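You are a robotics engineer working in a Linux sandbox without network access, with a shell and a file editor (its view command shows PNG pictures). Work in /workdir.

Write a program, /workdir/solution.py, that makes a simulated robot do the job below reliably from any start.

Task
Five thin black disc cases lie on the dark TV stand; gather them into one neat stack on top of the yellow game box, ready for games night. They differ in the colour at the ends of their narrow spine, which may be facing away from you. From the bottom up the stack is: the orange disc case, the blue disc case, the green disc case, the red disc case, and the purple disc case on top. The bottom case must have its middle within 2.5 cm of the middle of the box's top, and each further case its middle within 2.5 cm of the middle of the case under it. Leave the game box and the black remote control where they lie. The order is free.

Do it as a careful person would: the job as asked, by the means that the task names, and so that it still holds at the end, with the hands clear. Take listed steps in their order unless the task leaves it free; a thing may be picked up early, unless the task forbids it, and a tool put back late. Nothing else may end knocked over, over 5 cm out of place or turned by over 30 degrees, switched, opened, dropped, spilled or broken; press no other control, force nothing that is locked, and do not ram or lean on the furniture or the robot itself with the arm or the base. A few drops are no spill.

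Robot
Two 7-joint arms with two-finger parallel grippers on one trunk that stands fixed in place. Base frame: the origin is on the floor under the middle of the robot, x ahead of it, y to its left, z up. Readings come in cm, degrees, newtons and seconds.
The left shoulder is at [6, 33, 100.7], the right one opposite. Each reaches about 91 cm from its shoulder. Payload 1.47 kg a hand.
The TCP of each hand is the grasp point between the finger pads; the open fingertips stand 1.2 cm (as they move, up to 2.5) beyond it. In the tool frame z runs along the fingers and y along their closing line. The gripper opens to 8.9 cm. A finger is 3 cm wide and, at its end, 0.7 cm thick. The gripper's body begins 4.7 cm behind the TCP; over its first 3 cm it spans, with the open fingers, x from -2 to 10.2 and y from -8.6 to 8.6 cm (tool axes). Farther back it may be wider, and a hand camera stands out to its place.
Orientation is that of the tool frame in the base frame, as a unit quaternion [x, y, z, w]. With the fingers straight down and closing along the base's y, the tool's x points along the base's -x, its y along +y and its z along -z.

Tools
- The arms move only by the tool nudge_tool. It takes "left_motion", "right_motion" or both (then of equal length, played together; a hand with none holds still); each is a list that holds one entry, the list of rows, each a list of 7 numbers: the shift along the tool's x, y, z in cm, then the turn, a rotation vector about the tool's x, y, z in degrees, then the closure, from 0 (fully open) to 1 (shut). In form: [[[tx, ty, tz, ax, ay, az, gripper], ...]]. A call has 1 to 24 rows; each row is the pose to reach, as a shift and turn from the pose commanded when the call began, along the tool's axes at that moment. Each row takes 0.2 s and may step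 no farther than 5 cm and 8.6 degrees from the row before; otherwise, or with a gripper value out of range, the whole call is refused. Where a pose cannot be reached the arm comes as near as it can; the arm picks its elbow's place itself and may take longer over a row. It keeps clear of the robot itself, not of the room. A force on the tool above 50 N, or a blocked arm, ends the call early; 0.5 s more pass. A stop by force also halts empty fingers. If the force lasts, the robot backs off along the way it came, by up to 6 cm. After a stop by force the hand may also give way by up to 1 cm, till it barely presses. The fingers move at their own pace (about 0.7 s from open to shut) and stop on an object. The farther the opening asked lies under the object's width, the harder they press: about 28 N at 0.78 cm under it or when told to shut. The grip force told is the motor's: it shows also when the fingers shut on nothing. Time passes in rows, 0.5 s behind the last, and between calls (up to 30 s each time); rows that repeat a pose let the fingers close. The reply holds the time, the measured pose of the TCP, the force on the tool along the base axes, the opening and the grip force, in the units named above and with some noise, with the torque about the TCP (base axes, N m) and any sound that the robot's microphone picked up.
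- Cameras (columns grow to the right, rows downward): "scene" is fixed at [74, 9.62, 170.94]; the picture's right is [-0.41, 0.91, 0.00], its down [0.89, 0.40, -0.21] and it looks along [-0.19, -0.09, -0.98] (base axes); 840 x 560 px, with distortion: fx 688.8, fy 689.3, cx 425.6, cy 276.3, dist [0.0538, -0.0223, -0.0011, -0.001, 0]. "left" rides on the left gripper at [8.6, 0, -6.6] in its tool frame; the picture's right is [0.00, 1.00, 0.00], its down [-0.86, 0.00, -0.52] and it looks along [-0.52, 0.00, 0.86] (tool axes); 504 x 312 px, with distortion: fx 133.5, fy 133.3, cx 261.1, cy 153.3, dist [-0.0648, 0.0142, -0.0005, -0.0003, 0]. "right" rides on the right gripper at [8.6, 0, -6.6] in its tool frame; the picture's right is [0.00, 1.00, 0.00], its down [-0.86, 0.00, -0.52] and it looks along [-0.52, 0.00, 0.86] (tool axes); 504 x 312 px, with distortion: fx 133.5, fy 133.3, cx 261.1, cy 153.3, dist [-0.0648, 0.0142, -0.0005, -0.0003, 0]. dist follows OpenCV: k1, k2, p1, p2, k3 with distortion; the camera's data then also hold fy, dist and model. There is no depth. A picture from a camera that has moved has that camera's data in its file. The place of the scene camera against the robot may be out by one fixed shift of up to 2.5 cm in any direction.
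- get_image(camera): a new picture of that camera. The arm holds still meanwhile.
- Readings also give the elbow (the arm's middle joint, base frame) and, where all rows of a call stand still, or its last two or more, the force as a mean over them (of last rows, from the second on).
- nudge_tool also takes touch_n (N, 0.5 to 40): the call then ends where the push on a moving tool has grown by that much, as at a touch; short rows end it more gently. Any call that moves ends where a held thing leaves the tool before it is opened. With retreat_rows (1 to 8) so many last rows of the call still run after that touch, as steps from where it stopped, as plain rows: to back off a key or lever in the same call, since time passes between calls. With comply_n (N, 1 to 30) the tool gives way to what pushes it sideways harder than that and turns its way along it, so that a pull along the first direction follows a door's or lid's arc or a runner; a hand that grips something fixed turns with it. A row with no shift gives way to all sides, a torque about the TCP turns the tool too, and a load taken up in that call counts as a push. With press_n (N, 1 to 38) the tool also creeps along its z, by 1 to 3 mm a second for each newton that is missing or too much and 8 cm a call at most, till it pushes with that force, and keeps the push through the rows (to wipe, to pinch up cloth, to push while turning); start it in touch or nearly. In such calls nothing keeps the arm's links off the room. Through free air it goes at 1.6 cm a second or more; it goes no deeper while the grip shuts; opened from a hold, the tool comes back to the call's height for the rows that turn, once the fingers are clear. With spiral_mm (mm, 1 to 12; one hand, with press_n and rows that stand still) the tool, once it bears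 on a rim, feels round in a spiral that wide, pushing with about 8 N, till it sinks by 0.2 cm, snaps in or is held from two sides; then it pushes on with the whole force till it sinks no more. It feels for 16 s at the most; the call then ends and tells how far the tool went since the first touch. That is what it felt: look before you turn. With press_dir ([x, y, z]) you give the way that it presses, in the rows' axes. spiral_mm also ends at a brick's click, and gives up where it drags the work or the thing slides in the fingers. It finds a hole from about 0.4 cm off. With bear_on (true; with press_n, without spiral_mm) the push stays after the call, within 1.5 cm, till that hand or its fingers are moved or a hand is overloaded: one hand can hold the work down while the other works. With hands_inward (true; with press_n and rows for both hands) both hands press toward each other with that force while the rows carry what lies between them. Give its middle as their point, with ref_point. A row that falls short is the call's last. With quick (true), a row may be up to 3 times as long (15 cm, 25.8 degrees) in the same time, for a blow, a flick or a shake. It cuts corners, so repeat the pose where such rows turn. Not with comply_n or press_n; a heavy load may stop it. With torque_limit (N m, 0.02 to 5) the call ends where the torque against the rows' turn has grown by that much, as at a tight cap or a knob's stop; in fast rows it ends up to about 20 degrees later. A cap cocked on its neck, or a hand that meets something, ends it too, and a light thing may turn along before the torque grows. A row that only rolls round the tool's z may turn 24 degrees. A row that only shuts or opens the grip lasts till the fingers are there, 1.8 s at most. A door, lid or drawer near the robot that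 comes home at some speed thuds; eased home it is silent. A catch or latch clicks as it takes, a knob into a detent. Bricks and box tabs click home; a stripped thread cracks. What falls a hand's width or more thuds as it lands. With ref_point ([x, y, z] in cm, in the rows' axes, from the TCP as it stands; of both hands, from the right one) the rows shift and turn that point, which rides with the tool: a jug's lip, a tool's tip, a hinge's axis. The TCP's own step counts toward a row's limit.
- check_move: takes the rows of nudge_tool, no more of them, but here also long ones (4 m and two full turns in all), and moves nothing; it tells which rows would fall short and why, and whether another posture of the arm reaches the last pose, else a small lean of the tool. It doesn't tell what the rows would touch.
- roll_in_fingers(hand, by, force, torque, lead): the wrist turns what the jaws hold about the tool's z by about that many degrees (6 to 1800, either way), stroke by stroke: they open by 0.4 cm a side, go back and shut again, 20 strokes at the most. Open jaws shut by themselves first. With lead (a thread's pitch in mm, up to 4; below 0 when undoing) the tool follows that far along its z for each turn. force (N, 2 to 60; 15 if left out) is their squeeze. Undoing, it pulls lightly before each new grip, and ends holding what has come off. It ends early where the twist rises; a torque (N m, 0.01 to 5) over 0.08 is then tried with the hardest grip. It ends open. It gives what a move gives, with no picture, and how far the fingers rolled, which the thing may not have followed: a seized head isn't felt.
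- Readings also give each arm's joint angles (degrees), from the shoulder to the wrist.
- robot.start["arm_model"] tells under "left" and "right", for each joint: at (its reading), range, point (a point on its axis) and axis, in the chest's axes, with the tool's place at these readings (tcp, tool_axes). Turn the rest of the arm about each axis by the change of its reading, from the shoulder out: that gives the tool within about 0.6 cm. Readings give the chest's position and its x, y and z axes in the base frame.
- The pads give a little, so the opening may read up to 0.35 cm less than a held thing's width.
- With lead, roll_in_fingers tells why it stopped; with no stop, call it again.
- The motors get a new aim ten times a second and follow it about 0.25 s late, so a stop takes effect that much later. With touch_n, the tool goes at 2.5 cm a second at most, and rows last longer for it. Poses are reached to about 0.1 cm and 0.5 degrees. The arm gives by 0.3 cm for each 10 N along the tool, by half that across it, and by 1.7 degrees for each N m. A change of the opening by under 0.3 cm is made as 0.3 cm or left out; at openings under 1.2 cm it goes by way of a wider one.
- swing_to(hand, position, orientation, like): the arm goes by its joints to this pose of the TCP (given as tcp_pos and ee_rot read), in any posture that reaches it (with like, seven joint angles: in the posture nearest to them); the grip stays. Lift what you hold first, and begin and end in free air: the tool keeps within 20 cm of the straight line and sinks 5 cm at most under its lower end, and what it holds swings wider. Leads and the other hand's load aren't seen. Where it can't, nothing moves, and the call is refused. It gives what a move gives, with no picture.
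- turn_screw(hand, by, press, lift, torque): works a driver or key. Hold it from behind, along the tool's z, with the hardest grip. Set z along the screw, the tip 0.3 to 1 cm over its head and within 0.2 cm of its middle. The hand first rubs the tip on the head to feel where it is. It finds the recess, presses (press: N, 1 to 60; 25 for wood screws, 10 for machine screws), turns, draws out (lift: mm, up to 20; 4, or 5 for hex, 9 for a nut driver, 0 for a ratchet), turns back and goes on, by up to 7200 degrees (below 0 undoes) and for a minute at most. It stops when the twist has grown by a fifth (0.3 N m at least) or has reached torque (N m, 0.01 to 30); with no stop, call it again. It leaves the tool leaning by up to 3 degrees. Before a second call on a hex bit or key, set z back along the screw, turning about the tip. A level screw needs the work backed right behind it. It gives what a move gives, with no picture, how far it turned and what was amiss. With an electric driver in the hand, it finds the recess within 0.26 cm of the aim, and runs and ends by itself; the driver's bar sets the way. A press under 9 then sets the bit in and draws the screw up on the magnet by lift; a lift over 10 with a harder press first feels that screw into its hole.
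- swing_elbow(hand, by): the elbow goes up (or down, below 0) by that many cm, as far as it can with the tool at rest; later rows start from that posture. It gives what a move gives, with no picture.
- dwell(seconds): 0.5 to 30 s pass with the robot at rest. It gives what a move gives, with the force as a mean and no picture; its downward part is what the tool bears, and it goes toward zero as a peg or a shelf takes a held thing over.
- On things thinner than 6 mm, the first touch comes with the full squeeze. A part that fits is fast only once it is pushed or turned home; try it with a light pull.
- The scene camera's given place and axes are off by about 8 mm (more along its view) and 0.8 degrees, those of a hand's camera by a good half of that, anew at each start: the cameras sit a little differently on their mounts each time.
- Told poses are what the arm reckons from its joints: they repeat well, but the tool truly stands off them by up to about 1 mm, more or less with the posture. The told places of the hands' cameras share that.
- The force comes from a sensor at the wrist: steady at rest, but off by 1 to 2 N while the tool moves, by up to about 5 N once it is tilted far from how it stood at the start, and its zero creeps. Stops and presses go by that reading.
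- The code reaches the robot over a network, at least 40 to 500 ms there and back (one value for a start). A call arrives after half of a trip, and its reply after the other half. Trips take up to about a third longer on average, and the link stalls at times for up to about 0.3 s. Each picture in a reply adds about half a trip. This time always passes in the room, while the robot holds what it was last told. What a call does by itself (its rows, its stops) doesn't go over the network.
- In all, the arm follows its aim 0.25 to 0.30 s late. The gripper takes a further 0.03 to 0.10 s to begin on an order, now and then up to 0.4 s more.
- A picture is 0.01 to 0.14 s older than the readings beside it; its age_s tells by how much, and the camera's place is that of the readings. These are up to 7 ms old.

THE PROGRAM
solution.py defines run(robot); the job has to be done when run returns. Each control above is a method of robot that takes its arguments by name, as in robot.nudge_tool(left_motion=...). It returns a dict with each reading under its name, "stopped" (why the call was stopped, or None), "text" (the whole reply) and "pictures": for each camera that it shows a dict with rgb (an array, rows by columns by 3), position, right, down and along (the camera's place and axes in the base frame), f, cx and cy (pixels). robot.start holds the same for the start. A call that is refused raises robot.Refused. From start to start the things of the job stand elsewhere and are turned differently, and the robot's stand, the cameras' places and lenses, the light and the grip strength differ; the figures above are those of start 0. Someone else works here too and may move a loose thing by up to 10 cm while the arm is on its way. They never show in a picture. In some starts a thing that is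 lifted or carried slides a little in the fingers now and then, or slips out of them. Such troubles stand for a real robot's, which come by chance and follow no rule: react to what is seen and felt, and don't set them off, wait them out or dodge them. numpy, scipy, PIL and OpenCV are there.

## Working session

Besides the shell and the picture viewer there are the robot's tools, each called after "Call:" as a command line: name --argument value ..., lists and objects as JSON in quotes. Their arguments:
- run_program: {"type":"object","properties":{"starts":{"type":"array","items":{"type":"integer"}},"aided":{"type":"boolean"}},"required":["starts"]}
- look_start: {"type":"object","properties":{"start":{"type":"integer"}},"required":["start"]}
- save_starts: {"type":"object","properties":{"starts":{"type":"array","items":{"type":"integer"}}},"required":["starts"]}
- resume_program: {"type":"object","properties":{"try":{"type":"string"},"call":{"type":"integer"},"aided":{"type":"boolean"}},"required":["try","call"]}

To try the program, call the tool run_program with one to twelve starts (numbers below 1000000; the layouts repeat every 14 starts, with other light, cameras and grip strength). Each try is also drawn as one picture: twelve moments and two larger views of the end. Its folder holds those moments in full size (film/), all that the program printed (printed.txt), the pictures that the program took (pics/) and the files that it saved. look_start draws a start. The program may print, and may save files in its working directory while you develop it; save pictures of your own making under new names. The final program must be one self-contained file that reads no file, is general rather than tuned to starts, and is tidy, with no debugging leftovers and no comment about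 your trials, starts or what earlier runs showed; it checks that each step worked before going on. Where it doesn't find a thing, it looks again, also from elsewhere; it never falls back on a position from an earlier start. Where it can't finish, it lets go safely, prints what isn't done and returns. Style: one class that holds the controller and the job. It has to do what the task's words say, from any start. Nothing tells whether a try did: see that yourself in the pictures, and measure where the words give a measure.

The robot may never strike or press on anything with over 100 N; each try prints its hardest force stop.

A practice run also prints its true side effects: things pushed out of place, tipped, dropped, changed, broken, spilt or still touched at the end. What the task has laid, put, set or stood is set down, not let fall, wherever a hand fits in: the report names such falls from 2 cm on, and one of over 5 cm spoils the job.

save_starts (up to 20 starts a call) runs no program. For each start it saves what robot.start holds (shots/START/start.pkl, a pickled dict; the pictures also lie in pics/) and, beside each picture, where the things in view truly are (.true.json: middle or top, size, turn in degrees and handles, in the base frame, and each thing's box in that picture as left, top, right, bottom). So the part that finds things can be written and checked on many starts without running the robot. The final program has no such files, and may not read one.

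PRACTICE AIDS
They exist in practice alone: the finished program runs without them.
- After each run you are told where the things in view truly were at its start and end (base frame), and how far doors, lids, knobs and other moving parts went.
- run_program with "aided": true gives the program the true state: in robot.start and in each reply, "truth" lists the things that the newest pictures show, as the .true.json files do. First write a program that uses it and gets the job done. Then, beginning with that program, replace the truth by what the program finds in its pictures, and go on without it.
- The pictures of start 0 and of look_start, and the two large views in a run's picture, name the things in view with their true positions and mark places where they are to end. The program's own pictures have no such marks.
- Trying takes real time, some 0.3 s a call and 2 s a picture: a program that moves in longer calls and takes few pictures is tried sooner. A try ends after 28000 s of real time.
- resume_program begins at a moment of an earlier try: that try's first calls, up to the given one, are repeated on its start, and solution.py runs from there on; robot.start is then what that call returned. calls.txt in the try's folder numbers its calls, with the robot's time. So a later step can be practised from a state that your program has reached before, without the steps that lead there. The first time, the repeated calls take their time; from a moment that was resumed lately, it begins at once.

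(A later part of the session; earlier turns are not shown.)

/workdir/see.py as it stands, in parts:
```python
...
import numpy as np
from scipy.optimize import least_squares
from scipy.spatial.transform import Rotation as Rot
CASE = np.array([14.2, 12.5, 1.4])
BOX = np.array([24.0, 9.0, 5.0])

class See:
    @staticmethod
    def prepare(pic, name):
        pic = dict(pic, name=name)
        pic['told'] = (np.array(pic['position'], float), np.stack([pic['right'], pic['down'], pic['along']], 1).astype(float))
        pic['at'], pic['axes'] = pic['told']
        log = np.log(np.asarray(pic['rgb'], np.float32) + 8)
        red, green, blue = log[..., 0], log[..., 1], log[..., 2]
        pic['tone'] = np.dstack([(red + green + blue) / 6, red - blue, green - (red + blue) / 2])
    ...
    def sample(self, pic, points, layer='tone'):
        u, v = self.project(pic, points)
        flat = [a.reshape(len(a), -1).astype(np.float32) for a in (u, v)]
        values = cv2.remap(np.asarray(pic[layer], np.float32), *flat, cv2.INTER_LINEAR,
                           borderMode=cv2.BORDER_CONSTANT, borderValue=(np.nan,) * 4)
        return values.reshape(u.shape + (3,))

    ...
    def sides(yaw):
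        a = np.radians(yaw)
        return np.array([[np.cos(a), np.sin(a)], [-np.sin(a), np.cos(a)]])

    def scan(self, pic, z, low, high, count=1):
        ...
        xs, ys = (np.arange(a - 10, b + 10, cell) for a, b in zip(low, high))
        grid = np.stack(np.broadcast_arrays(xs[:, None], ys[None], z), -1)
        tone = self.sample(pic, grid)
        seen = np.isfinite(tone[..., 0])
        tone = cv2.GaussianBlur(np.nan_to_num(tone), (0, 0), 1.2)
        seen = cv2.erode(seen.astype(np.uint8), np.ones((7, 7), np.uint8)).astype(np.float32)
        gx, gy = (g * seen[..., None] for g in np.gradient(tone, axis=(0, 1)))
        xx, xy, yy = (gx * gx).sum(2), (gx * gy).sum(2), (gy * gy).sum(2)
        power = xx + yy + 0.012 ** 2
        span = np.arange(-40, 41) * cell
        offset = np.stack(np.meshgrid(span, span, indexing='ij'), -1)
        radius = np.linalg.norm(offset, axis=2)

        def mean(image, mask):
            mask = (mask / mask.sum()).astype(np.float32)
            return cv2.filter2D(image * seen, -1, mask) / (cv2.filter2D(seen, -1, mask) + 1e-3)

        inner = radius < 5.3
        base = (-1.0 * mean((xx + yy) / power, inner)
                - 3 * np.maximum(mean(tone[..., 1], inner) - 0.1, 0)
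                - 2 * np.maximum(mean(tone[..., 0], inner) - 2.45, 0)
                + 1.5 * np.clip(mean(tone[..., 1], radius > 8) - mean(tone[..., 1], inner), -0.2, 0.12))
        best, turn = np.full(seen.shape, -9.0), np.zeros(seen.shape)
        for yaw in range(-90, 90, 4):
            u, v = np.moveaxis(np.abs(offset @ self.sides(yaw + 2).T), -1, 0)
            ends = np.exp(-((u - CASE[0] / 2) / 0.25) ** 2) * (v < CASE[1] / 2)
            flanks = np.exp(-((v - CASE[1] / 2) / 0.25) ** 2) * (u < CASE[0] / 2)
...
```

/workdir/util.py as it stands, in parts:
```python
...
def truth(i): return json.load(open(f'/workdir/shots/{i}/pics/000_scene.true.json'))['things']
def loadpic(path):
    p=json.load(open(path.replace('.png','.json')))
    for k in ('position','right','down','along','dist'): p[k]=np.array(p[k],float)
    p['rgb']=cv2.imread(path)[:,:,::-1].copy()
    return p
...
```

```bash
cd /workdir && python3 - <<'E'
s=open('see.py').read()
s=s.replace("power = xx + yy + 0.012 ** 2","power = xx + yy + 0.008 ** 2 + 5 * np.median((xx + yy)[seen > 0])")
s=s.replace("base = (-1.0 * mean((xx + yy) / power, inner)","base = (0.15 - mean((xx + yy) / power, inner)")
s+='''
    def crossings(self, pic, points, normal, reach, bright=False):
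        """Where the picture changes along the normal through each point."""
        steps = np.arange(-reach - 0.3, reach + 0.31, 0.05)
        out, along = np.r_[normal, 0], np.array([-normal[1], normal[0], 0])
        grid = points[:, None, None] + steps[:, None, None] * out + np.linspace(-0.6, 0.6, 7)[:, None] * along
        profile = self.sample(pic, grid).mean(2)
        slope = gaussian_filter1d(profile, 2, axis=1, order=1)[:, 6:-6] / 0.05
        slope = -slope @ [2, 0, 2 / 3] if bright else np.linalg.norm(slope, axis=2)
        found = []
        for point, rise in zip(points, slope):
            if not np.isfinite(rise).all():
                continue
            floor = max(0.8, rise.max()) if bright else max(0.15, 0.5 * rise.max())
            peaks = np.flatnonzero((rise[1:-1] >= floor) & (rise[1:-1] >= rise[:-2]) & (rise[1:-1] >= rise[2:]))
            if len(peaks):
                found.append(point + steps[peaks[0] + 7] * out)
        return np.reshape(found, (-1, 3))

    def outline(self, pic, pose, size, top, reach):
        """Edge points of a block: rows of x, y, z, the side's normal in its own axes, and its half width."""
        rows, axes = [], self.sides(pose[2])
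        for axis in (0, 1):
            for sign in (1, -1):
                normal, half, length = sign * axes[axis], size[axis] / 2, size[1 - axis] / 2 - 1
                middle = pose[:2] + half * normal
                faces_camera = size is BOX and (pic['at'][:2] - middle) @ normal > 0
                points = middle + np.linspace(-length, length, 9)[:, None] * axes[1 - axis]
                points = np.c_[points, np.full(9, top - size[2] * faces_camera)]
                rows += [[*p, *(sign * np.eye(2)[axis]), half] for p in self.crossings(pic, points, normal, reach, size is BOX)]
        return np.reshape(rows, (-1, 6))

    def misfit(self, pose, points, rows):
        return (((points[:, :2] - pose[:2]) @ self.sides(pose[2]).T) * rows[:, 3:5]).sum(1) - rows[:, 5]

    def fit(self, pic, pose, size, top, reaches=(0.9, 0.5)):
        """The pose that best matches a block's outline, the share of the outline that agrees, and its points."""
        for reach in reaches:
            rows, guess = self.outline(pic, pose, size, top, reach), pose
            pose = least_squares(lambda p: np.r_[self.misfit(p, rows, rows), (p - guess) * [0.1, 0.1, 0.01]],
                                 guess, loss='cauchy', f_scale=0.15).x
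        error = np.abs(self.misfit(pose, rows, rows))
        return pose, np.sum(error < 0.2) / 36, rows[error < 0.6]

    @staticmethod
    def yellow(rgb):
        red, green, blue = np.moveaxis(np.asarray(rgb, np.float32), -1, 0)
        return (np.minimum(red, green) - blue > np.maximum(35, 0.25 * green)) & (green > 0.75 * red) & (green < 1.15 * red)

    def guess_height(self, pic):
        """The stand's height from the box's apparent length."""
        mask = cv2.morphologyEx(self.yellow(pic['rgb']).astype(np.uint8), cv2.MORPH_CLOSE, np.ones((5, 5), np.uint8))
        blobs = cv2.findContours(mask, cv2.RETR_EXTERNAL, cv2.CHAIN_APPROX_SIMPLE)[0]
        if not blobs:
            return None
        pixels = max(blobs, key=cv2.contourArea)[:, 0]
        rays = np.c_[(pixels - [pic['cx'], pic['cy']]) / pic['f'], np.ones(len(pixels))] @ pic['axes'].T
        length = max(cv2.minAreaRect((rays[:, :2] / rays[:, 2:]).astype(np.float32))[1])
        return pic['at'][2] - (BOX[0] + 0.5) / max(length, 1e-3) - BOX[2]

    def find_box(self, pic):
        cell, top = 0.25, self.table + BOX[2]
        grid = np.stack(np.broadcast_arrays(np.arange(45, 115, cell)[:, None], np.arange(-60, 60, cell), top), -1)
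        rgb = np.nan_to_num(self.sample(pic, grid, 'rgb'))
        yellow = cv2.morphologyEx(self.yellow(rgb).astype(np.uint8), cv2.MORPH_OPEN, np.ones((3, 3), np.uint8))
        if yellow.sum() * cell ** 2 < 15:
            return None
        beside = cv2.dilate(yellow, np.ones((25, 25), np.uint8))
        mask = (beside * (rgb[..., 1] > 0.9 * np.median(rgb[yellow > 0][:, 1])) | yellow).astype(np.float32)
        span = np.arange(-56, 57) * cell
        offset = np.stack(np.meshgrid(span, span, indexing='ij'), -1)
        best = (-1, None)
        for yaw in range(0, 180, 5):
            inset = np.min(BOX[:2] / 2 - np.abs(offset @ self.sides(yaw).T), axis=2)
            score = cv2.filter2D(mask, -1, np.float32(1.0 * (inset > 0) - 0.5 * (inset > -1.5)))
            i = np.unravel_index(np.argmax(score), score.shape)
            if score[i] > best[0]:
                best = (score[i], np.r_[grid[i][:2], yaw])
        return self.fit(pic, best[1], BOX, top, (1.5, 0.8, 0.5))

    def corrected(self, pic, fix):
        at, axes = pic['told']
        return at + axes @ fix[:3], axes @ Rot.from_rotvec(np.radians(fix[3:])).as_matrix()

    def note(self, pic, thing, rows):
        self.notes.append((pic, thing, (rows[:, :3] - pic['at']) @ pic['axes'], rows[:, 2] - self.table, rows))

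    def calibrate(self, poses, felt=None):
        """Solves together for the cameras' mounting errors, the stand's height and the things' poses."""
        spread = np.array([[1.2, 1.2, 1.2, 0.5, 0.5, 0.5]] + [[0.27, 0.27, 0.27, 0.27, 0.27, 0.27]] * 2)
        first = np.r_[np.ravel([self.fixes[c] for c in CAMERAS]), self.table, np.ravel(poses)]

        def residuals(x):
            fixes, table, things = x[:18].reshape(3, 6), x[18], x[19:].reshape(-1, 3)
            parts = [np.ravel(fixes / spread), 0.01 * (x[18:] - first[18:]), [0 if felt is None else (table - felt) / 0.05]]
            for pic, thing, rays, height, rows in self.notes:
                at, axes = self.corrected(pic, fixes[CAMERAS.index(pic['name'])])
                rays = rays @ axes.T
                points = at + rays * ((table + height - at[2]) / rays[:, 2])[:, None]
                error = self.misfit(things[thing], points, rows) / 0.15
                parts.append(0.5 * error / (1 + error ** 2) ** 0.375)
            return np.concatenate(parts)

        x = least_squares(residuals, first, max_nfev=30).x
        self.fixes, self.table = dict(zip(CAMERAS, x[:18].reshape(3, 6))), x[18]
        for pic, *_ in self.notes:
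            pic['at'], pic['axes'] = self.corrected(pic, self.fixes[pic['name']])
        return x[19:].reshape(-1, 3)

    def find_edge(self, pics, cases):
        """The stand's front edge as x = edge[0] + edge[1] * y: the line that all views show at the same place."""
        ys = np.arange(cases[:, 1].min() - 5, cases[:, 1].max() + 5, 1.0)
        xs = np.arange(-25, -2, 0.1) + cases[:, 0].min()
        best = (-1, None)
        for slope in np.arange(-0.12, 0.121, 0.008):
            grid = np.stack(np.broadcast_arrays(xs[:, None] + slope * ys, ys, self.table), -1)
            shares = []
            for pic in pics:
                tone = self.sample(pic, grid)
                tone = np.nan_to_num(gaussian_filter1d(tone, 2, axis=0, order=1) / 0.1)
                rise = np.linalg.norm(gaussian_filter1d(tone, 1.5, axis=1), axis=2)
                shares.append(np.mean(rise / (rise + 0.4), axis=1))
            score = np.prod(shares, axis=0)
            if score.max() > best[0]:
                best = (score.max(), np.array([slope, xs[np.argmax(score)]]))
        line = best[1]
        ys = ys[np.abs(ys[:, None] - cases[:, 1]).min(1) > 7.2]
        points = np.c_[np.polyval(line, ys), ys, np.full(len(ys), self.table)]
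        points = np.vstack([self.crossings(pic, points, np.array([-1.0, 0]), 0.8) for pic in pics])
        return least_squares(lambda p: np.r_[np.polyval(p, points[:, 1]) - points[:, 0], 0.1 * (p - line)],
                             line, loss='cauchy', f_scale=0.15).x, best
'''
s=s.replace("from scipy.optimize","from scipy.ndimage import gaussian_filter1d\nfrom scipy.optimize").replace("class See:","CAMERAS = ('scene', 'left', 'right')\n\nclass See:")
open('see.py','w').write(s)
E
cat > t2.py <<'E'
from util import *; from see import *; import glob,time,sys
np.set_printoptions(precision=2,suppress=True,linewidth=200)
for r in sorted(glob.glob('runs/008_start*')):
    S=See(); S.fixes={c:np.zeros(6) for c in CAMERAS}; S.notes=[]; t0=time.time()
    n=int(r.split('start')[1]); TT=truth(n%14); T=np.array([t['centre'][:2] for t in TT if t['name']=='disc case']); B=[t for t in TT if 'box' in t['name']][0]
    p=S.prepare(loadpic(r+'/pics/003_scene.png'),'scene')
    S.table=S.guess_height(p); z0=S.table
    box,q,rows=S.find_box(p); S.note(p,0,rows); poses=S.calibrate([box]); z1=S.table
    f=S.scan(p,S.table+1.4,(42,-55),(100,55),7)
    fits=[S.fit(p,c,CASE,S.table+1.4) for c,s in f]
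    print(r[9:],'z %.1f %.1f boxq %.2f'%(z0,z1,q),' '.join('%.2f/%.2f'%(s,g[1]) for (c,s),g in zip(f,fits)))
    poses=[poses[0]]+[g[0] for g in fits[:5]]
    for i,g in enumerate(fits[:5]): S.note(p,i+1,g[2])
    poses=S.calibrate(poses); z2=S.table
    fs=[f for f in sorted(glob.glob(f'{r}/pics/*.png')) if 'scene' not in f and '000_' not in f][:4]
    hs=[S.prepare(loadpic(f),f[:-4].split('_')[-1]) for f in fs]
    for h in hs[2:]:
        o=[]
        for i,c in enumerate(poses[1:]):
            if abs(c[1]-h['at'][1])>28: continue
            (c2,s),=S.scan(h,S.table+1.4,c[:2]-4,c[:2]+4)
            g=S.fit(h,c2,CASE,S.table+1.4); o.append('%.2f/%.2f'%(s,g[1]))
            if s>.4: S.note(h,i+1,g[2])
        g=S.find_box(h); S.note(h,0,g[2])
        print('   ',h['name'],o,'box %.2f'%g[1])
    for felt in (None,67.6):
        poses=S.calibrate(poses,felt)
        E=np.array([c[:2]-T[np.argmin(np.linalg.norm(T-c[:2],axis=1))] for c in poses[1:]])
        e,b=S.find_edge([p]+hs[2:],poses[1:])
        print('    z %.2f %.2f'%(z2,S.table),'case err',E.mean(0),np.abs(E).max(0),'yaw',np.abs(poses[1:,2]).max().round(1),'box',poses[0]-[*B['centre'][:2],B['yaw']%180],'edge',np.polyval(e,[-40,40])-(T[0,0]-8),'%.3f'%b[0],'%.1fs'%(time.time()-t0))
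E
timeout 500 python3 t2.py
```

```text
start14 z 67.0 67.9 boxq 1.00 1.16/0.78 1.15/0.94 1.14/0.94 1.12/0.97 1.08/0.81 0.60/0.42 0.39/0.17
    left ['0.89/0.67', '0.96/0.58', '0.98/0.94'] box 0.58
    right ['1.09/0.67', '0.94/0.69', '1.04/0.83'] box 0.22
    z 68.11 68.03 case err [-0.01 -0.08] [0.36 0.62] yaw 0.8 box [-0.26 -0.05  0.95] edge [ 0.66 -0.09] 0.237 3.4s
    z 68.11 67.62 case err [-0.   -0.06] [0.32 0.5 ] yaw 0.7 box [-0.23 -0.02  0.92] edge [ 0.63 -0.21] 0.239 4.2s
start16 z 68.4 66.7 boxq 0.75 1.11/1.00 1.11/0.69 1.10/1.00 1.08/0.86 1.03/0.86 0.43/0.25 0.43/0.11
    left ['0.91/0.72', '0.94/0.61', '0.88/0.69'] box 0.28
    right ['0.94/0.67', '1.06/0.72', '0.94/0.69'] box 0.31
    z 66.86 67.67 case err [-0.05  0.12] [0.3  0.36] yaw 0.5 box [-0.17 -0.07 -0.62] edge [-0.11  0.12] 0.197 2.9s
    z 66.86 67.60 case err [-0.05  0.12] [0.3  0.34] yaw 0.5 box [-0.17 -0.07 -0.62] edge [-0.11  0.12] 0.197 3.3s
start18 z 65.8 67.3 boxq 0.83 1.15/1.00 1.13/1.00 1.12/0.97 1.12/1.00 1.12/0.92 0.44/0.11 0.41/0.11
    left ['0.90/0.69', '0.99/0.72', '0.93/0.89'] box 0.28
    right ['0.94/0.86', '0.94/0.75', '0.83/0.61'] box 0.39
    z 67.55 67.45 case err [ 0.32 -0.17] [0.34 0.46] yaw 0.3 box [ 0.12 -0.16  0.24] edge [0.47 0.35] 0.198 3.2s
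    z 67.55 67.59 case err [ 0.32 -0.17] [0.34 0.48] yaw 0.3 box [ 0.11 -0.17  0.22] edge [0.49 0.36] 0.200 3.8s
start19 z 65.1 66.3 boxq 0.75 1.16/0.78 1.11/0.78 1.09/0.83 1.06/0.97 1.04/1.00 0.48/0.28 0.45/0.19
    left ['0.90/0.78', '0.87/0.67', '0.86/0.64'] box 0.44
    right ['1.04/0.50', '0.82/0.47', '0.93/0.33'] box 0.50
    z 66.62 67.37 case err [-0.2   0.25] [0.27 0.42] yaw 0.3 box [-0.24  0.27  0.43] edge [ 0.06 -0.15] 0.213 3.3s
    z 66.62 67.59 case err [-0.2   0.25] [0.26 0.47] yaw 0.3 box [-0.25  0.26  0.45] edge [ 0.08 -0.14] 0.212 3.8s
start20 z 65.6 66.5 boxq 1.00 1.07/0.69 1.06/0.75 1.06/0.86 1.05/0.83 1.02/0.72 0.47/0.22 0.39/0.19
    left ['0.91/0.64', '0.98/0.72', '0.94/0.64'] box 1.00
    right ['0.83/0.58', '0.97/0.81', '0.88/0.61'] box 0.22
    z 67.25 67.75 case err [ 0.18 -0.13] [0.3  0.48] yaw 0.5 box [ 0.16 -0.23 -0.13] edge [0.45 0.55] 0.251 3.2s
    z 67.25 67.61 case err [ 0.17 -0.13] [0.3  0.45] yaw 0.5 box [ 0.16 -0.23 -0.13] edge [0.44 0.53] 0.251 3.7s
start22 z 65.8 67.1 boxq 1.00 1.14/0.81 1.11/0.97 1.08/1.00 1.07/0.94 1.04/0.94 0.42/0.08 0.40/0.06
    left ['0.84/0.56', '0.86/0.75', '0.99/0.61'] box 0.64
    right ['0.91/0.78', '1.03/0.78', '0.97/0.56'] box 0.72
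    z 67.08 67.65 case err [0.4  0.12] [0.46 0.54] yaw 0.2 box [0.24 0.12 0.07] edge [0.6  0.21] 0.161 3.4s
    z 67.08 67.60 case err [0.39 0.12] [0.46 0.53] yaw 0.2 box [0.24 0.12 0.07] edge [0.58 0.2 ] 0.160 4.0s
start23 z 68.3 67.0 boxq 0.78 1.05/0.92 1.02/1.00 1.01/0.94 1.00/0.97 0.88/0.86 0.41/0.17 0.41/0.14
    left ['0.89/0.67', '0.82/0.86', '0.78/0.72'] box 0.92
    right ['1.04/0.89', '0.89/0.56', '0.98/0.81'] box 0.86
    z 67.18 67.40 case err [0.29 0.19] [0.51 0.61] yaw 0.4 box [0.12 0.2  0.66] edge [0.81 0.07] 0.191 3.1s
    z 67.18 67.59 case err [0.3 0.2] [0.53 0.64] yaw 0.4 box [0.11 0.2  0.68] edge [0.82 0.09] 0.192 3.7s
start24 z 69.1 68.0 boxq 0.72 1.15/1.00 1.12/0.86 1.10/1.00 1.05/0.92 1.04/0.72 0.44/0.11 0.43/0.36
    left ['0.93/0.97', '0.95/0.78', '0.89/0.72'] box 0.86
    right ['0.98/0.83', '0.81/0.72', '0.91/0.83'] box 0.58
    z 68.08 67.80 case err [ 0.11 -0.23] [0.17 0.59] yaw 0.5 box [ 0.03 -0.36 -0.24] edge [0.27 0.35] 0.224 3.3s
    z 68.08 67.61 case err [ 0.12 -0.22] [0.19 0.53] yaw 0.5 box [ 0.02 -0.35 -0.22] edge [0.25 0.3 ] 0.222 4.2s
```

```bash
cd /workdir && cat >> see.py <<'E'

    def spine_votes(self, pic, pose, top):
        """How much each colour shows at the ends of a white spine on the sides that face the camera."""
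        votes, axes = np.zeros(len(HUES)), self.sides(pose[2])
        for axis, sign in ((0, 1), (0, -1), (1, 1), (1, -1)):
            normal, half = sign * axes[axis], CASE[1 - axis] / 2
            middle = pose[:2] + normal * CASE[axis] / 2
            view = pic['at'] - np.r_[middle, top]
            if view[:2] @ normal < 0.25 * np.linalg.norm(view):
                continue
            along, heights = np.arange(-half - 0.5, half + 0.51, 0.2), top - CASE[2] / 2 + np.arange(-1.2, 1.21, 0.2)
            grid = np.concatenate(np.broadcast_arrays((middle + along[:, None] * axes[1 - axis])[None], heights[:, None, None]), -1)[..., :3]
            rgb = np.nan_to_num(self.sample(pic, grid, 'rgb')) + 4
            label = np.abs(along) < half - 2.5
            white = np.percentile(rgb[:, label].min(2), 75, axis=1)
            row = np.argmax(gaussian_filter1d(white, 1.5))
            paper = np.percentile(rgb[row, label], 75, axis=0)
            if white[row] < 1.25 * white.min():
                continue
            for end in (along > half - 1.9, along < 1.9 - half):
                tint = np.clip(rgb[row, end] / paper, 0, 2).astype(np.float32)
                hue, saturation, value = cv2.cvtColor(tint[None], cv2.COLOR_RGB2HSV)[0].T
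                strength = np.clip((saturation - 0.25) / 0.2, 0, 1) * (value > 0.4)
                apart = (hue[:, None] - list(HUES.values()) + 180) % 360 - 180
                votes += strength @ np.exp(-(apart / 20) ** 2) / end.sum()
                if DBG: i=np.argsort(saturation*value)[-4]; print('      %4.0f %.2f %.2f'%(hue[i],saturation[i],value[i]),end='')
        return votes
E
sed -i "s/^CAMERAS = .*/&\nHUES = {'orange': 26, 'blue': 215, 'green': 130, 'red': 356, 'purple': 270}\nDBG=0/" see.py
cat > t2.py <<'E'
from util import *; from see import *; import glob,time,sys,see
np.set_printoptions(precision=2,suppress=True,linewidth=200)
for r in sorted(glob.glob('runs/008_start*')):
    S=See(); S.fixes={c:np.zeros(6) for c in CAMERAS}; S.notes=[]; t0=time.time()
    n=int(r.split('start')[1]); TT=truth(n%14); T=np.array([t['centre'][:2] for t in TT if t['name']=='disc case']); B=[t for t in TT if 'box' in t['name']][0]
    p=S.prepare(loadpic(r+'/pics/003_scene.png'),'scene')
    S.table=S.guess_height(p); z0=S.table
    box,q,rows=S.find_box(p); S.note(p,0,rows); poses=S.calibrate([box]); z1=S.table
    f=S.scan(p,S.table+1.4,(42,-55),(100,55),5)
    fits=[S.fit(p,c,CASE,S.table+1.4) for c,s in f]
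    fits.sort(key=lambda g:np.argmin(np.linalg.norm(T-g[0][:2],axis=1)))
    poses=[poses[0]]+[g[0] for g in fits[:5]]
    for i,g in enumerate(fits[:5]): S.note(p,i+1,g[2])
    fs=[f for f in sorted(glob.glob(f'{r}/pics/*.png')) if 'scene' not in f and '000_' not in f][:4]
    hs=[S.prepare(loadpic(f),f[:-4].split('_')[-1]) for f in fs]
    for h in hs[2:]:
        for i,c in enumerate(poses[1:]):
            if abs(c[1]-h['at'][1])>28: continue
            (c2,s),=S.scan(h,S.table+1.4,c[:2]-4,c[:2]+4)
            g=S.fit(h,c2,CASE,S.table+1.4)
            if s>.4: S.note(h,i+1,g[2])
    poses=S.calibrate(poses)
    def rep(tag):
        E=poses[1:,:2]-T
        print(r[9:],tag,'z %.2f'%S.table,'x',E[:,0],'y',E[:,1],'box',poses[0]-[*B['centre'][:2],B['yaw']%180])
    rep('1    ')
    for views in ([p]+hs[2:],[p]+hs):
        S.notes=[]
        for h in views:
            h['at'],h['axes']=S.corrected(h,S.fixes[h['name']])
            for i,c in enumerate(poses):
                if h is not p and abs(c[1]-h['at'][1])>28: continue
                size=CASE if i else BOX
                S.note(h,i,S.outline(h,c,size,S.table+size[2],.7))
        poses=S.calibrate(poses); rep('2 (%d)'%len(views))
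    see.DBG=int(sys.argv[1])
    V=np.array([sum(S.spine_votes(h,c,S.table+1.4) for h in hs) for c in poses[1:]])
    print('   votes',np.diag(V),(V-np.diag(np.diag(V))).max(1))
E
timeout 500 python3 t2.py 0
```

```text
start14 1     z 68.06 x [-0.02 -0.18  0.21  0.35 -0.33] y [-0.04 -0.35  0.2   0.47 -0.64] box [-0.24 -0.01  0.85]
start14 2 (3) z 68.02 x [-0.03 -0.17  0.16  0.3  -0.31] y [-0.09 -0.35  0.16  0.43 -0.62] box [-0.23 -0.07  0.86]
start14 2 (5) z 67.86 x [-0.17 -0.27 -0.    0.12 -0.32] y [-0.11 -0.28  0.03  0.26 -0.46] box [-0.32 -0.07  0.77]
   votes [2.5  2.16 0.79 2.61 0.77] [0.47 0.1  0.2  0.56 0.16]
start16 1     z 67.65 x [-0.01  0.12 -0.18 -0.3   0.24] y [ 0.11 -0.    0.25  0.33 -0.14] box [-0.11 -0.11 -0.57]
start16 2 (3) z 67.72 x [-0.04  0.05 -0.19 -0.27  0.13] y [ 0.14  0.02  0.31  0.39 -0.14] box [-0.15 -0.05 -0.52]
start16 2 (5) z 67.58 x [ 0.08  0.16 -0.11 -0.17  0.34] y [0.16 0.11 0.2  0.03 0.05] box [ 0.02 -0.05 -0.6 ]
   votes [3.16 2.06 0.74 2.3  0.8 ] [0.35 0.   0.24 0.62 0.01]
start18 1     z 67.40 x [0.36 0.38 0.36 0.36 0.41] y [-0.2  -0.29 -0.06  0.15 -0.4 ] box [ 0.22 -0.16  0.25]
start18 2 (3) z 67.47 x [0.31 0.32 0.29 0.28 0.33] y [-0.19 -0.27 -0.07  0.14 -0.43] box [ 0.16 -0.18  0.18]
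start18 2 (5) z 67.26 x [0.12 0.14 0.11 0.07 0.17] y [-0.08 -0.09 -0.09  0.11 -0.15] box [ 0.05 -0.09  0.12]
   votes [3.53 2.49 0.65 2.24 0.7 ] [0.47 0.   0.19 0.61 0.  ]
start19 1     z 67.27 x [-0.27 -0.36 -0.2  -0.26 -0.23] y [0.35 0.23 0.35 0.34 0.  ] box [-0.27  0.3   0.37]
start19 2 (3) z 67.40 x [-0.23 -0.27 -0.15 -0.16 -0.17] y [ 0.3   0.17  0.37  0.45 -0.06] box [-0.24  0.24  0.51]
start19 2 (5) z 67.35 x [-0.05 -0.09  0.11  0.08 -0.09] y [0.25 0.17 0.27 0.34 0.02] box [-0.05  0.22  0.6 ]
   votes [3.97 2.44 0.79 3.1  0.52] [0.66 0.09 0.18 0.61 0.18]
start20 1     z 67.62 x [0.22 0.35 0.09 0.05 0.32] y [-0.06 -0.22  0.02  0.13 -0.36] box [ 0.2  -0.26 -0.35]
start20 2 (3) z 67.78 x [0.28 0.37 0.17 0.09 0.29] y [-0.12 -0.31  0.03  0.19 -0.53] box [ 0.23 -0.27 -0.3 ]
start20 2 (5) z 67.66 x [ 0.14  0.24  0.   -0.06  0.  ] y [-0.09 -0.22 -0.03  0.11 -0.36] box [ 0.12 -0.24 -0.38]
   votes [3.05 2.6  0.76 2.54 0.88] [0.54 0.07 0.26 0.57 0.22]
start22 1     z 67.69 x [0.4  0.25 0.44 0.49 0.36] y [ 0.11 -0.09  0.27  0.56 -0.3 ] box [0.25 0.1  0.05]
start22 2 (3) z 67.72 x [0.39 0.24 0.42 0.52 0.35] y [ 0.1  -0.11  0.26  0.58 -0.32] box [0.23 0.08 0.07]
start22 2 (5) z 67.66 x [0.19 0.06 0.22 0.31 0.16] y [ 0.21  0.01  0.35  0.65 -0.2 ] box [0.03 0.17 0.04]
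   votes [2.82 2.27 0.34 0.87 0.7 ] [0.35 0.   0.33 0.75 0.01]
start23 1     z 67.32 x [ 0.35  0.11  0.48  0.59 -0.06] y [ 0.2   0.01  0.35  0.59 -0.2 ] box [0.07 0.23 0.86]
start23 2 (3) z 67.40 x [0.35 0.19 0.4  0.51 0.06] y [ 0.19  0.02  0.36  0.62 -0.2 ] box [0.12 0.2  0.67]
start23 2 (5) z 67.24 x [0.36 0.24 0.44 0.54 0.12] y [ 0.11  0.08  0.14  0.32 -0.05] box [0.24 0.16 0.62]
   votes [3.19 2.2  0.9  1.91 0.54] [0.46 0.   0.2  0.46 0.  ]
start24 1     z 67.82 x [ 0.12  0.07  0.09 -0.01 -0.14] y [-0.27 -0.43 -0.08  0.05 -0.64] box [-0.1  -0.33 -0.16]
start24 2 (3) z 67.81 x [ 0.11  0.08  0.11  0.   -0.19] y [-0.27 -0.43 -0.09  0.03 -0.62] box [-0.05 -0.36 -0.08]
start24 2 (5) z 67.74 x [ 0.   -0.04  0.01 -0.11 -0.21] y [-0.27 -0.37 -0.15 -0.08 -0.54] box [-0.13 -0.34 -0.07]
   votes [3.18 2.11 0.81 2.68 0.32] [0.46 0.23 0.22 0.48 0.21]
```

```bash
cd /workdir && timeout 500 python3 t2.py 1 | grep votes | sed 's/votes.*//; s/      /|/g'
```

```text
|  20 0.34 0.45|  23 0.40 0.68|  23 0.55 0.89|  24 0.39 0.78|  22 0.15 0.94|  20 0.26 1.44|  33 0.15 1.09|  20 0.33 1.47| 217 0.54 0.79| 222 0.42 0.64| 219 0.47 0.82| 220 0.50 0.62|  12 0.12 1.24| 321 0.03 0.98|  16 0.10 0.74|  16 0.14 1.04| 129 0.34 0.80| 125 0.22 0.63|  20 0.12 1.22| 142 0.19 0.89| 132 0.36 0.77| 135 0.26 0.58|  20 0.14 0.91|  17 0.27 1.21| 355 0.47 0.80| 353 0.32 0.86|  20 0.23 1.22|   7 0.29 1.15| 356 0.53 0.89| 356 0.46 0.64|   3 0.19 0.66|  18 0.14 1.06|  19 0.16 1.13|  19 0.35 1.52| 267 0.38 0.73| 268 0.35 0.50| 266 0.27 0.97| 274 0.30 0.35| 242 0.04 1.59|  35 0.08 1.04|  11 0.18 1.04|  12 0.26 0.96|  24 0.41 0.37| 201 0.02 1.56   
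|  25 0.57 0.90|  26 0.41 0.81|  34 0.47 1.19|  29 0.09 1.00|  27 0.50 0.89|  27 0.46 0.75|  21 0.12 0.71|  21 0.32 1.20|  19 0.20 0.87|  28 0.10 0.73|  24 0.11 0.87|  27 0.14 0.72| 219 0.53 0.74| 218 0.47 0.73| 218 0.47 0.78| 218 0.31 0.75|  15 0.14 1.13|  33 0.06 0.96| 296 0.01 1.00|   2 0.20 0.31| 131 0.33 0.76| 127 0.17 0.68|  11 0.13 1.26| 149 0.10 0.86| 130 0.35 0.78| 133 0.30 0.72|  25 0.08 1.23|  19 0.38 1.70| 357 0.46 0.79| 356 0.26 0.88|  17 0.34 1.33|  60 0.06 2.00| 356 0.53 0.78| 356 0.50 0.67|   8 0.16 0.61|  16 0.14 1.05|  20 0.11 0.88|  14 0.30 1.47| 271 0.36 0.73| 271 0.35 0.66|  10 0.14 1.14| 150 0.07 0.85|  53 0.03 0.03| 267 0.25 0.81|  28 0.20 1.12|  64 0.03 1.12|   6 0.15 0.84| 336 0.03 0.83|  28 0.29 0.28|  18 0.02 1.23   
|  27 0.52 0.91|  24 0.48 0.73|  30 0.44 1.19|  22 0.15 1.02|  24 0.56 0.93|  23 0.43 0.85|  17 0.14 1.03|  13 0.12 0.95|  21 0.19 0.86|  45 0.11 0.76| 217 0.55 0.79| 219 0.46 0.79| 220 0.47 0.78| 218 0.38 0.74|  16 0.13 1.11| 219 0.18 1.08| 231 0.02 1.00|  27 0.19 0.23| 132 0.33 0.76| 128 0.19 0.80|  15 0.13 1.26| 125 0.09 0.84| 131 0.34 0.78| 136 0.31 0.71|  11 0.09 1.12|  14 0.31 1.54| 356 0.44 0.83| 356 0.32 0.86|  25 0.29 1.27| 189 0.17 1.03| 355 0.53 0.76| 354 0.40 0.70|  11 0.22 0.70|  60 0.06 2.00|  23 0.18 0.84|  19 0.34 1.19| 267 0.37 0.64| 269 0.33 0.61|  22 0.17 1.33| 274 0.05 0.98| 162 0.05 0.02| 269 0.20 0.78|  19 0.18 1.23|  16 0.05 1.08|  19 0.08 1.05|  85 0.03 1.04|  30 0.31 0.30|  21 0.06 0.72   
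|  25 0.53 0.94|  20 0.42 0.88|  25 0.55 0.89|  27 0.51 0.98|  34 0.49 1.40|  19 0.17 1.07|  15 0.20 0.97|  10 0.31 1.26|  17 0.13 1.13|  14 0.23 1.30| 218 0.56 0.76| 220 0.40 0.82| 219 0.50 0.75| 217 0.41 0.80|  20 0.15 1.25| 218 0.13 1.09|  24 0.09 0.76|  13 0.12 1.05| 130 0.31 0.68| 134 0.24 0.91|  15 0.07 1.25| 344 0.07 0.78| 134 0.38 0.60| 130 0.31 0.73|  25 0.10 0.93|  31 0.18 1.21| 358 0.48 0.72| 356 0.41 0.80|  14 0.32 1.64| 174 0.14 1.07| 358 0.55 0.79| 356 0.48 0.77|   7 0.12 1.37| 358 0.13 1.11|   8 0.21 0.76| 332 0.11 1.15|  16 0.10 1.03|  16 0.31 1.13| 267 0.33 0.97| 265 0.29 1.14| 278 0.27 0.60| 273 0.33 0.59| 180 0.05 1.54| 286 0.06 1.14|  30 0.14 1.11|  20 0.27 1.11|  19 0.36 0.36| 189 0.01 1.46   
|  25 0.47 0.73|  22 0.48 0.80|  30 0.41 1.12| 342 0.11 0.81|  24 0.56 0.93| 266 0.07 0.21|  17 0.17 1.02|  17 0.29 1.25| 339 0.09 1.03|  22 0.24 1.11| 217 0.53 0.82| 219 0.46 0.74| 219 0.51 0.76| 218 0.45 0.76|  60 0.25 2.00| 135 0.06 0.97|   7 0.05 0.89|  10 0.08 1.08| 131 0.34 0.73| 121 0.22 0.53|   9 0.13 1.22| 141 0.08 0.90| 133 0.35 0.73| 132 0.31 0.58|  15 0.09 0.95|  16 0.37 1.21| 356 0.46 0.80| 358 0.42 0.62|  16 0.27 1.44| 181 0.20 1.09| 355 0.54 0.83| 356 0.47 0.74| 343 0.15 0.76|  57 0.08 2.00| 342 0.11 1.15|  18 0.32 1.09| 266 0.39 0.72| 270 0.36 0.51| 268 0.32 0.70| 272 0.25 0.71| 206 0.09 0.96| 245 0.07 1.12|   3 0.09 1.08|  17 0.30 1.20|  28 0.25 0.41|  32 0.03 1.51   
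|  26 0.54 0.88|  24 0.40 0.82|  31 0.48 1.73| 183 0.03 1.26|  25 0.53 0.91|  25 0.50 0.84|  17 0.25 0.99|  30 0.22 0.77|  14 0.10 0.82|  21 0.15 0.77| 218 0.54 0.78| 220 0.48 0.76| 218 0.49 0.77| 218 0.46 0.59|  18 0.16 1.14|  25 0.03 0.93| 259 0.02 1.07|  15 0.20 0.28| 359 0.32 0.38| 113 0.05 0.92|  16 0.14 1.31| 326 0.04 0.94| 129 0.31 0.76| 130 0.30 0.78|  12 0.10 0.89|  18 0.44 1.76|  17 0.34 0.29| 181 0.06 1.11|  10 0.55 1.39| 360 0.06 1.02|   1 0.53 0.36|   2 0.10 0.88|  14 0.21 0.65|  60 0.06 2.00|  19 0.20 0.99|  49 0.30 2.00| 267 0.38 0.75| 269 0.35 0.63|  24 0.18 1.38| 147 0.03 1.03| 151 0.04 0.03| 268 0.28 0.56|  19 0.19 1.27|  83 0.04 1.08|  10 0.17 1.01|  46 0.08 1.08|  26 0.28 0.38|  23 0.03 1.22   
|  24 0.56 0.94|  23 0.48 0.86|  25 0.56 0.88|  24 0.51 0.92|  23 0.28 1.25| 237 0.02 1.00|  20 0.11 0.97|  50 0.08 0.82|  26 0.11 0.94|  27 0.14 0.69| 219 0.57 0.82| 218 0.40 0.78| 219 0.49 0.71| 220 0.46 0.48|  19 0.19 1.20| 131 0.03 0.99| 356 0.05 0.77|   6 0.07 1.01| 134 0.37 0.58| 127 0.20 0.90| 354 0.04 1.28| 258 0.08 0.86| 135 0.37 0.57| 131 0.33 0.68|  12 0.09 0.89|  15 0.39 1.63| 356 0.46 0.79| 358 0.29 0.94|  26 0.26 1.38| 356 0.18 1.11| 358 0.51 0.72| 359 0.34 0.89|  31 0.16 1.45| 138 0.03 1.11|   2 0.20 0.76|  95 0.04 0.97|  11 0.21 0.96|  53 0.04 0.75| 272 0.37 0.61| 265 0.34 0.79| 277 0.25 0.58| 277 0.27 0.33|  24 0.19 1.07| 127 0.02 1.18| 355 0.10 0.96|  15 0.10 1.10|  30 0.33 0.28|   8 0.01 1.12   
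|  25 0.58 0.88|  25 0.48 0.83|  24 0.53 0.95|  24 0.39 0.90|  30 0.13 0.68|  36 0.15 1.09|  21 0.18 0.91|  17 0.28 1.17| 217 0.53 0.71| 219 0.48 0.71| 219 0.48 0.64| 221 0.51 0.58|   9 0.10 1.15| 228 0.17 0.96|   7 0.05 0.86|  17 0.30 0.92| 132 0.36 0.60| 128 0.26 0.57|  44 0.05 0.83| 313 0.05 0.90| 136 0.37 0.62| 131 0.27 0.69|  25 0.15 0.83|  22 0.25 1.11| 356 0.47 0.67| 358 0.31 0.86|  46 0.12 1.34|   3 0.20 0.97| 355 0.55 0.72| 357 0.53 0.72|   7 0.14 0.91|  14 0.19 1.13| 270 0.36 0.80| 283 0.33 0.23| 170 0.09 1.07|  32 0.07 1.00| 186 0.07 0.02| 273 0.24 0.70| 348 0.05 1.11| 229 0.09 1.38|  26 0.14 0.87|  16 0.29 1.10|  20 0.29 0.32| 352 0.19 0.27   
```

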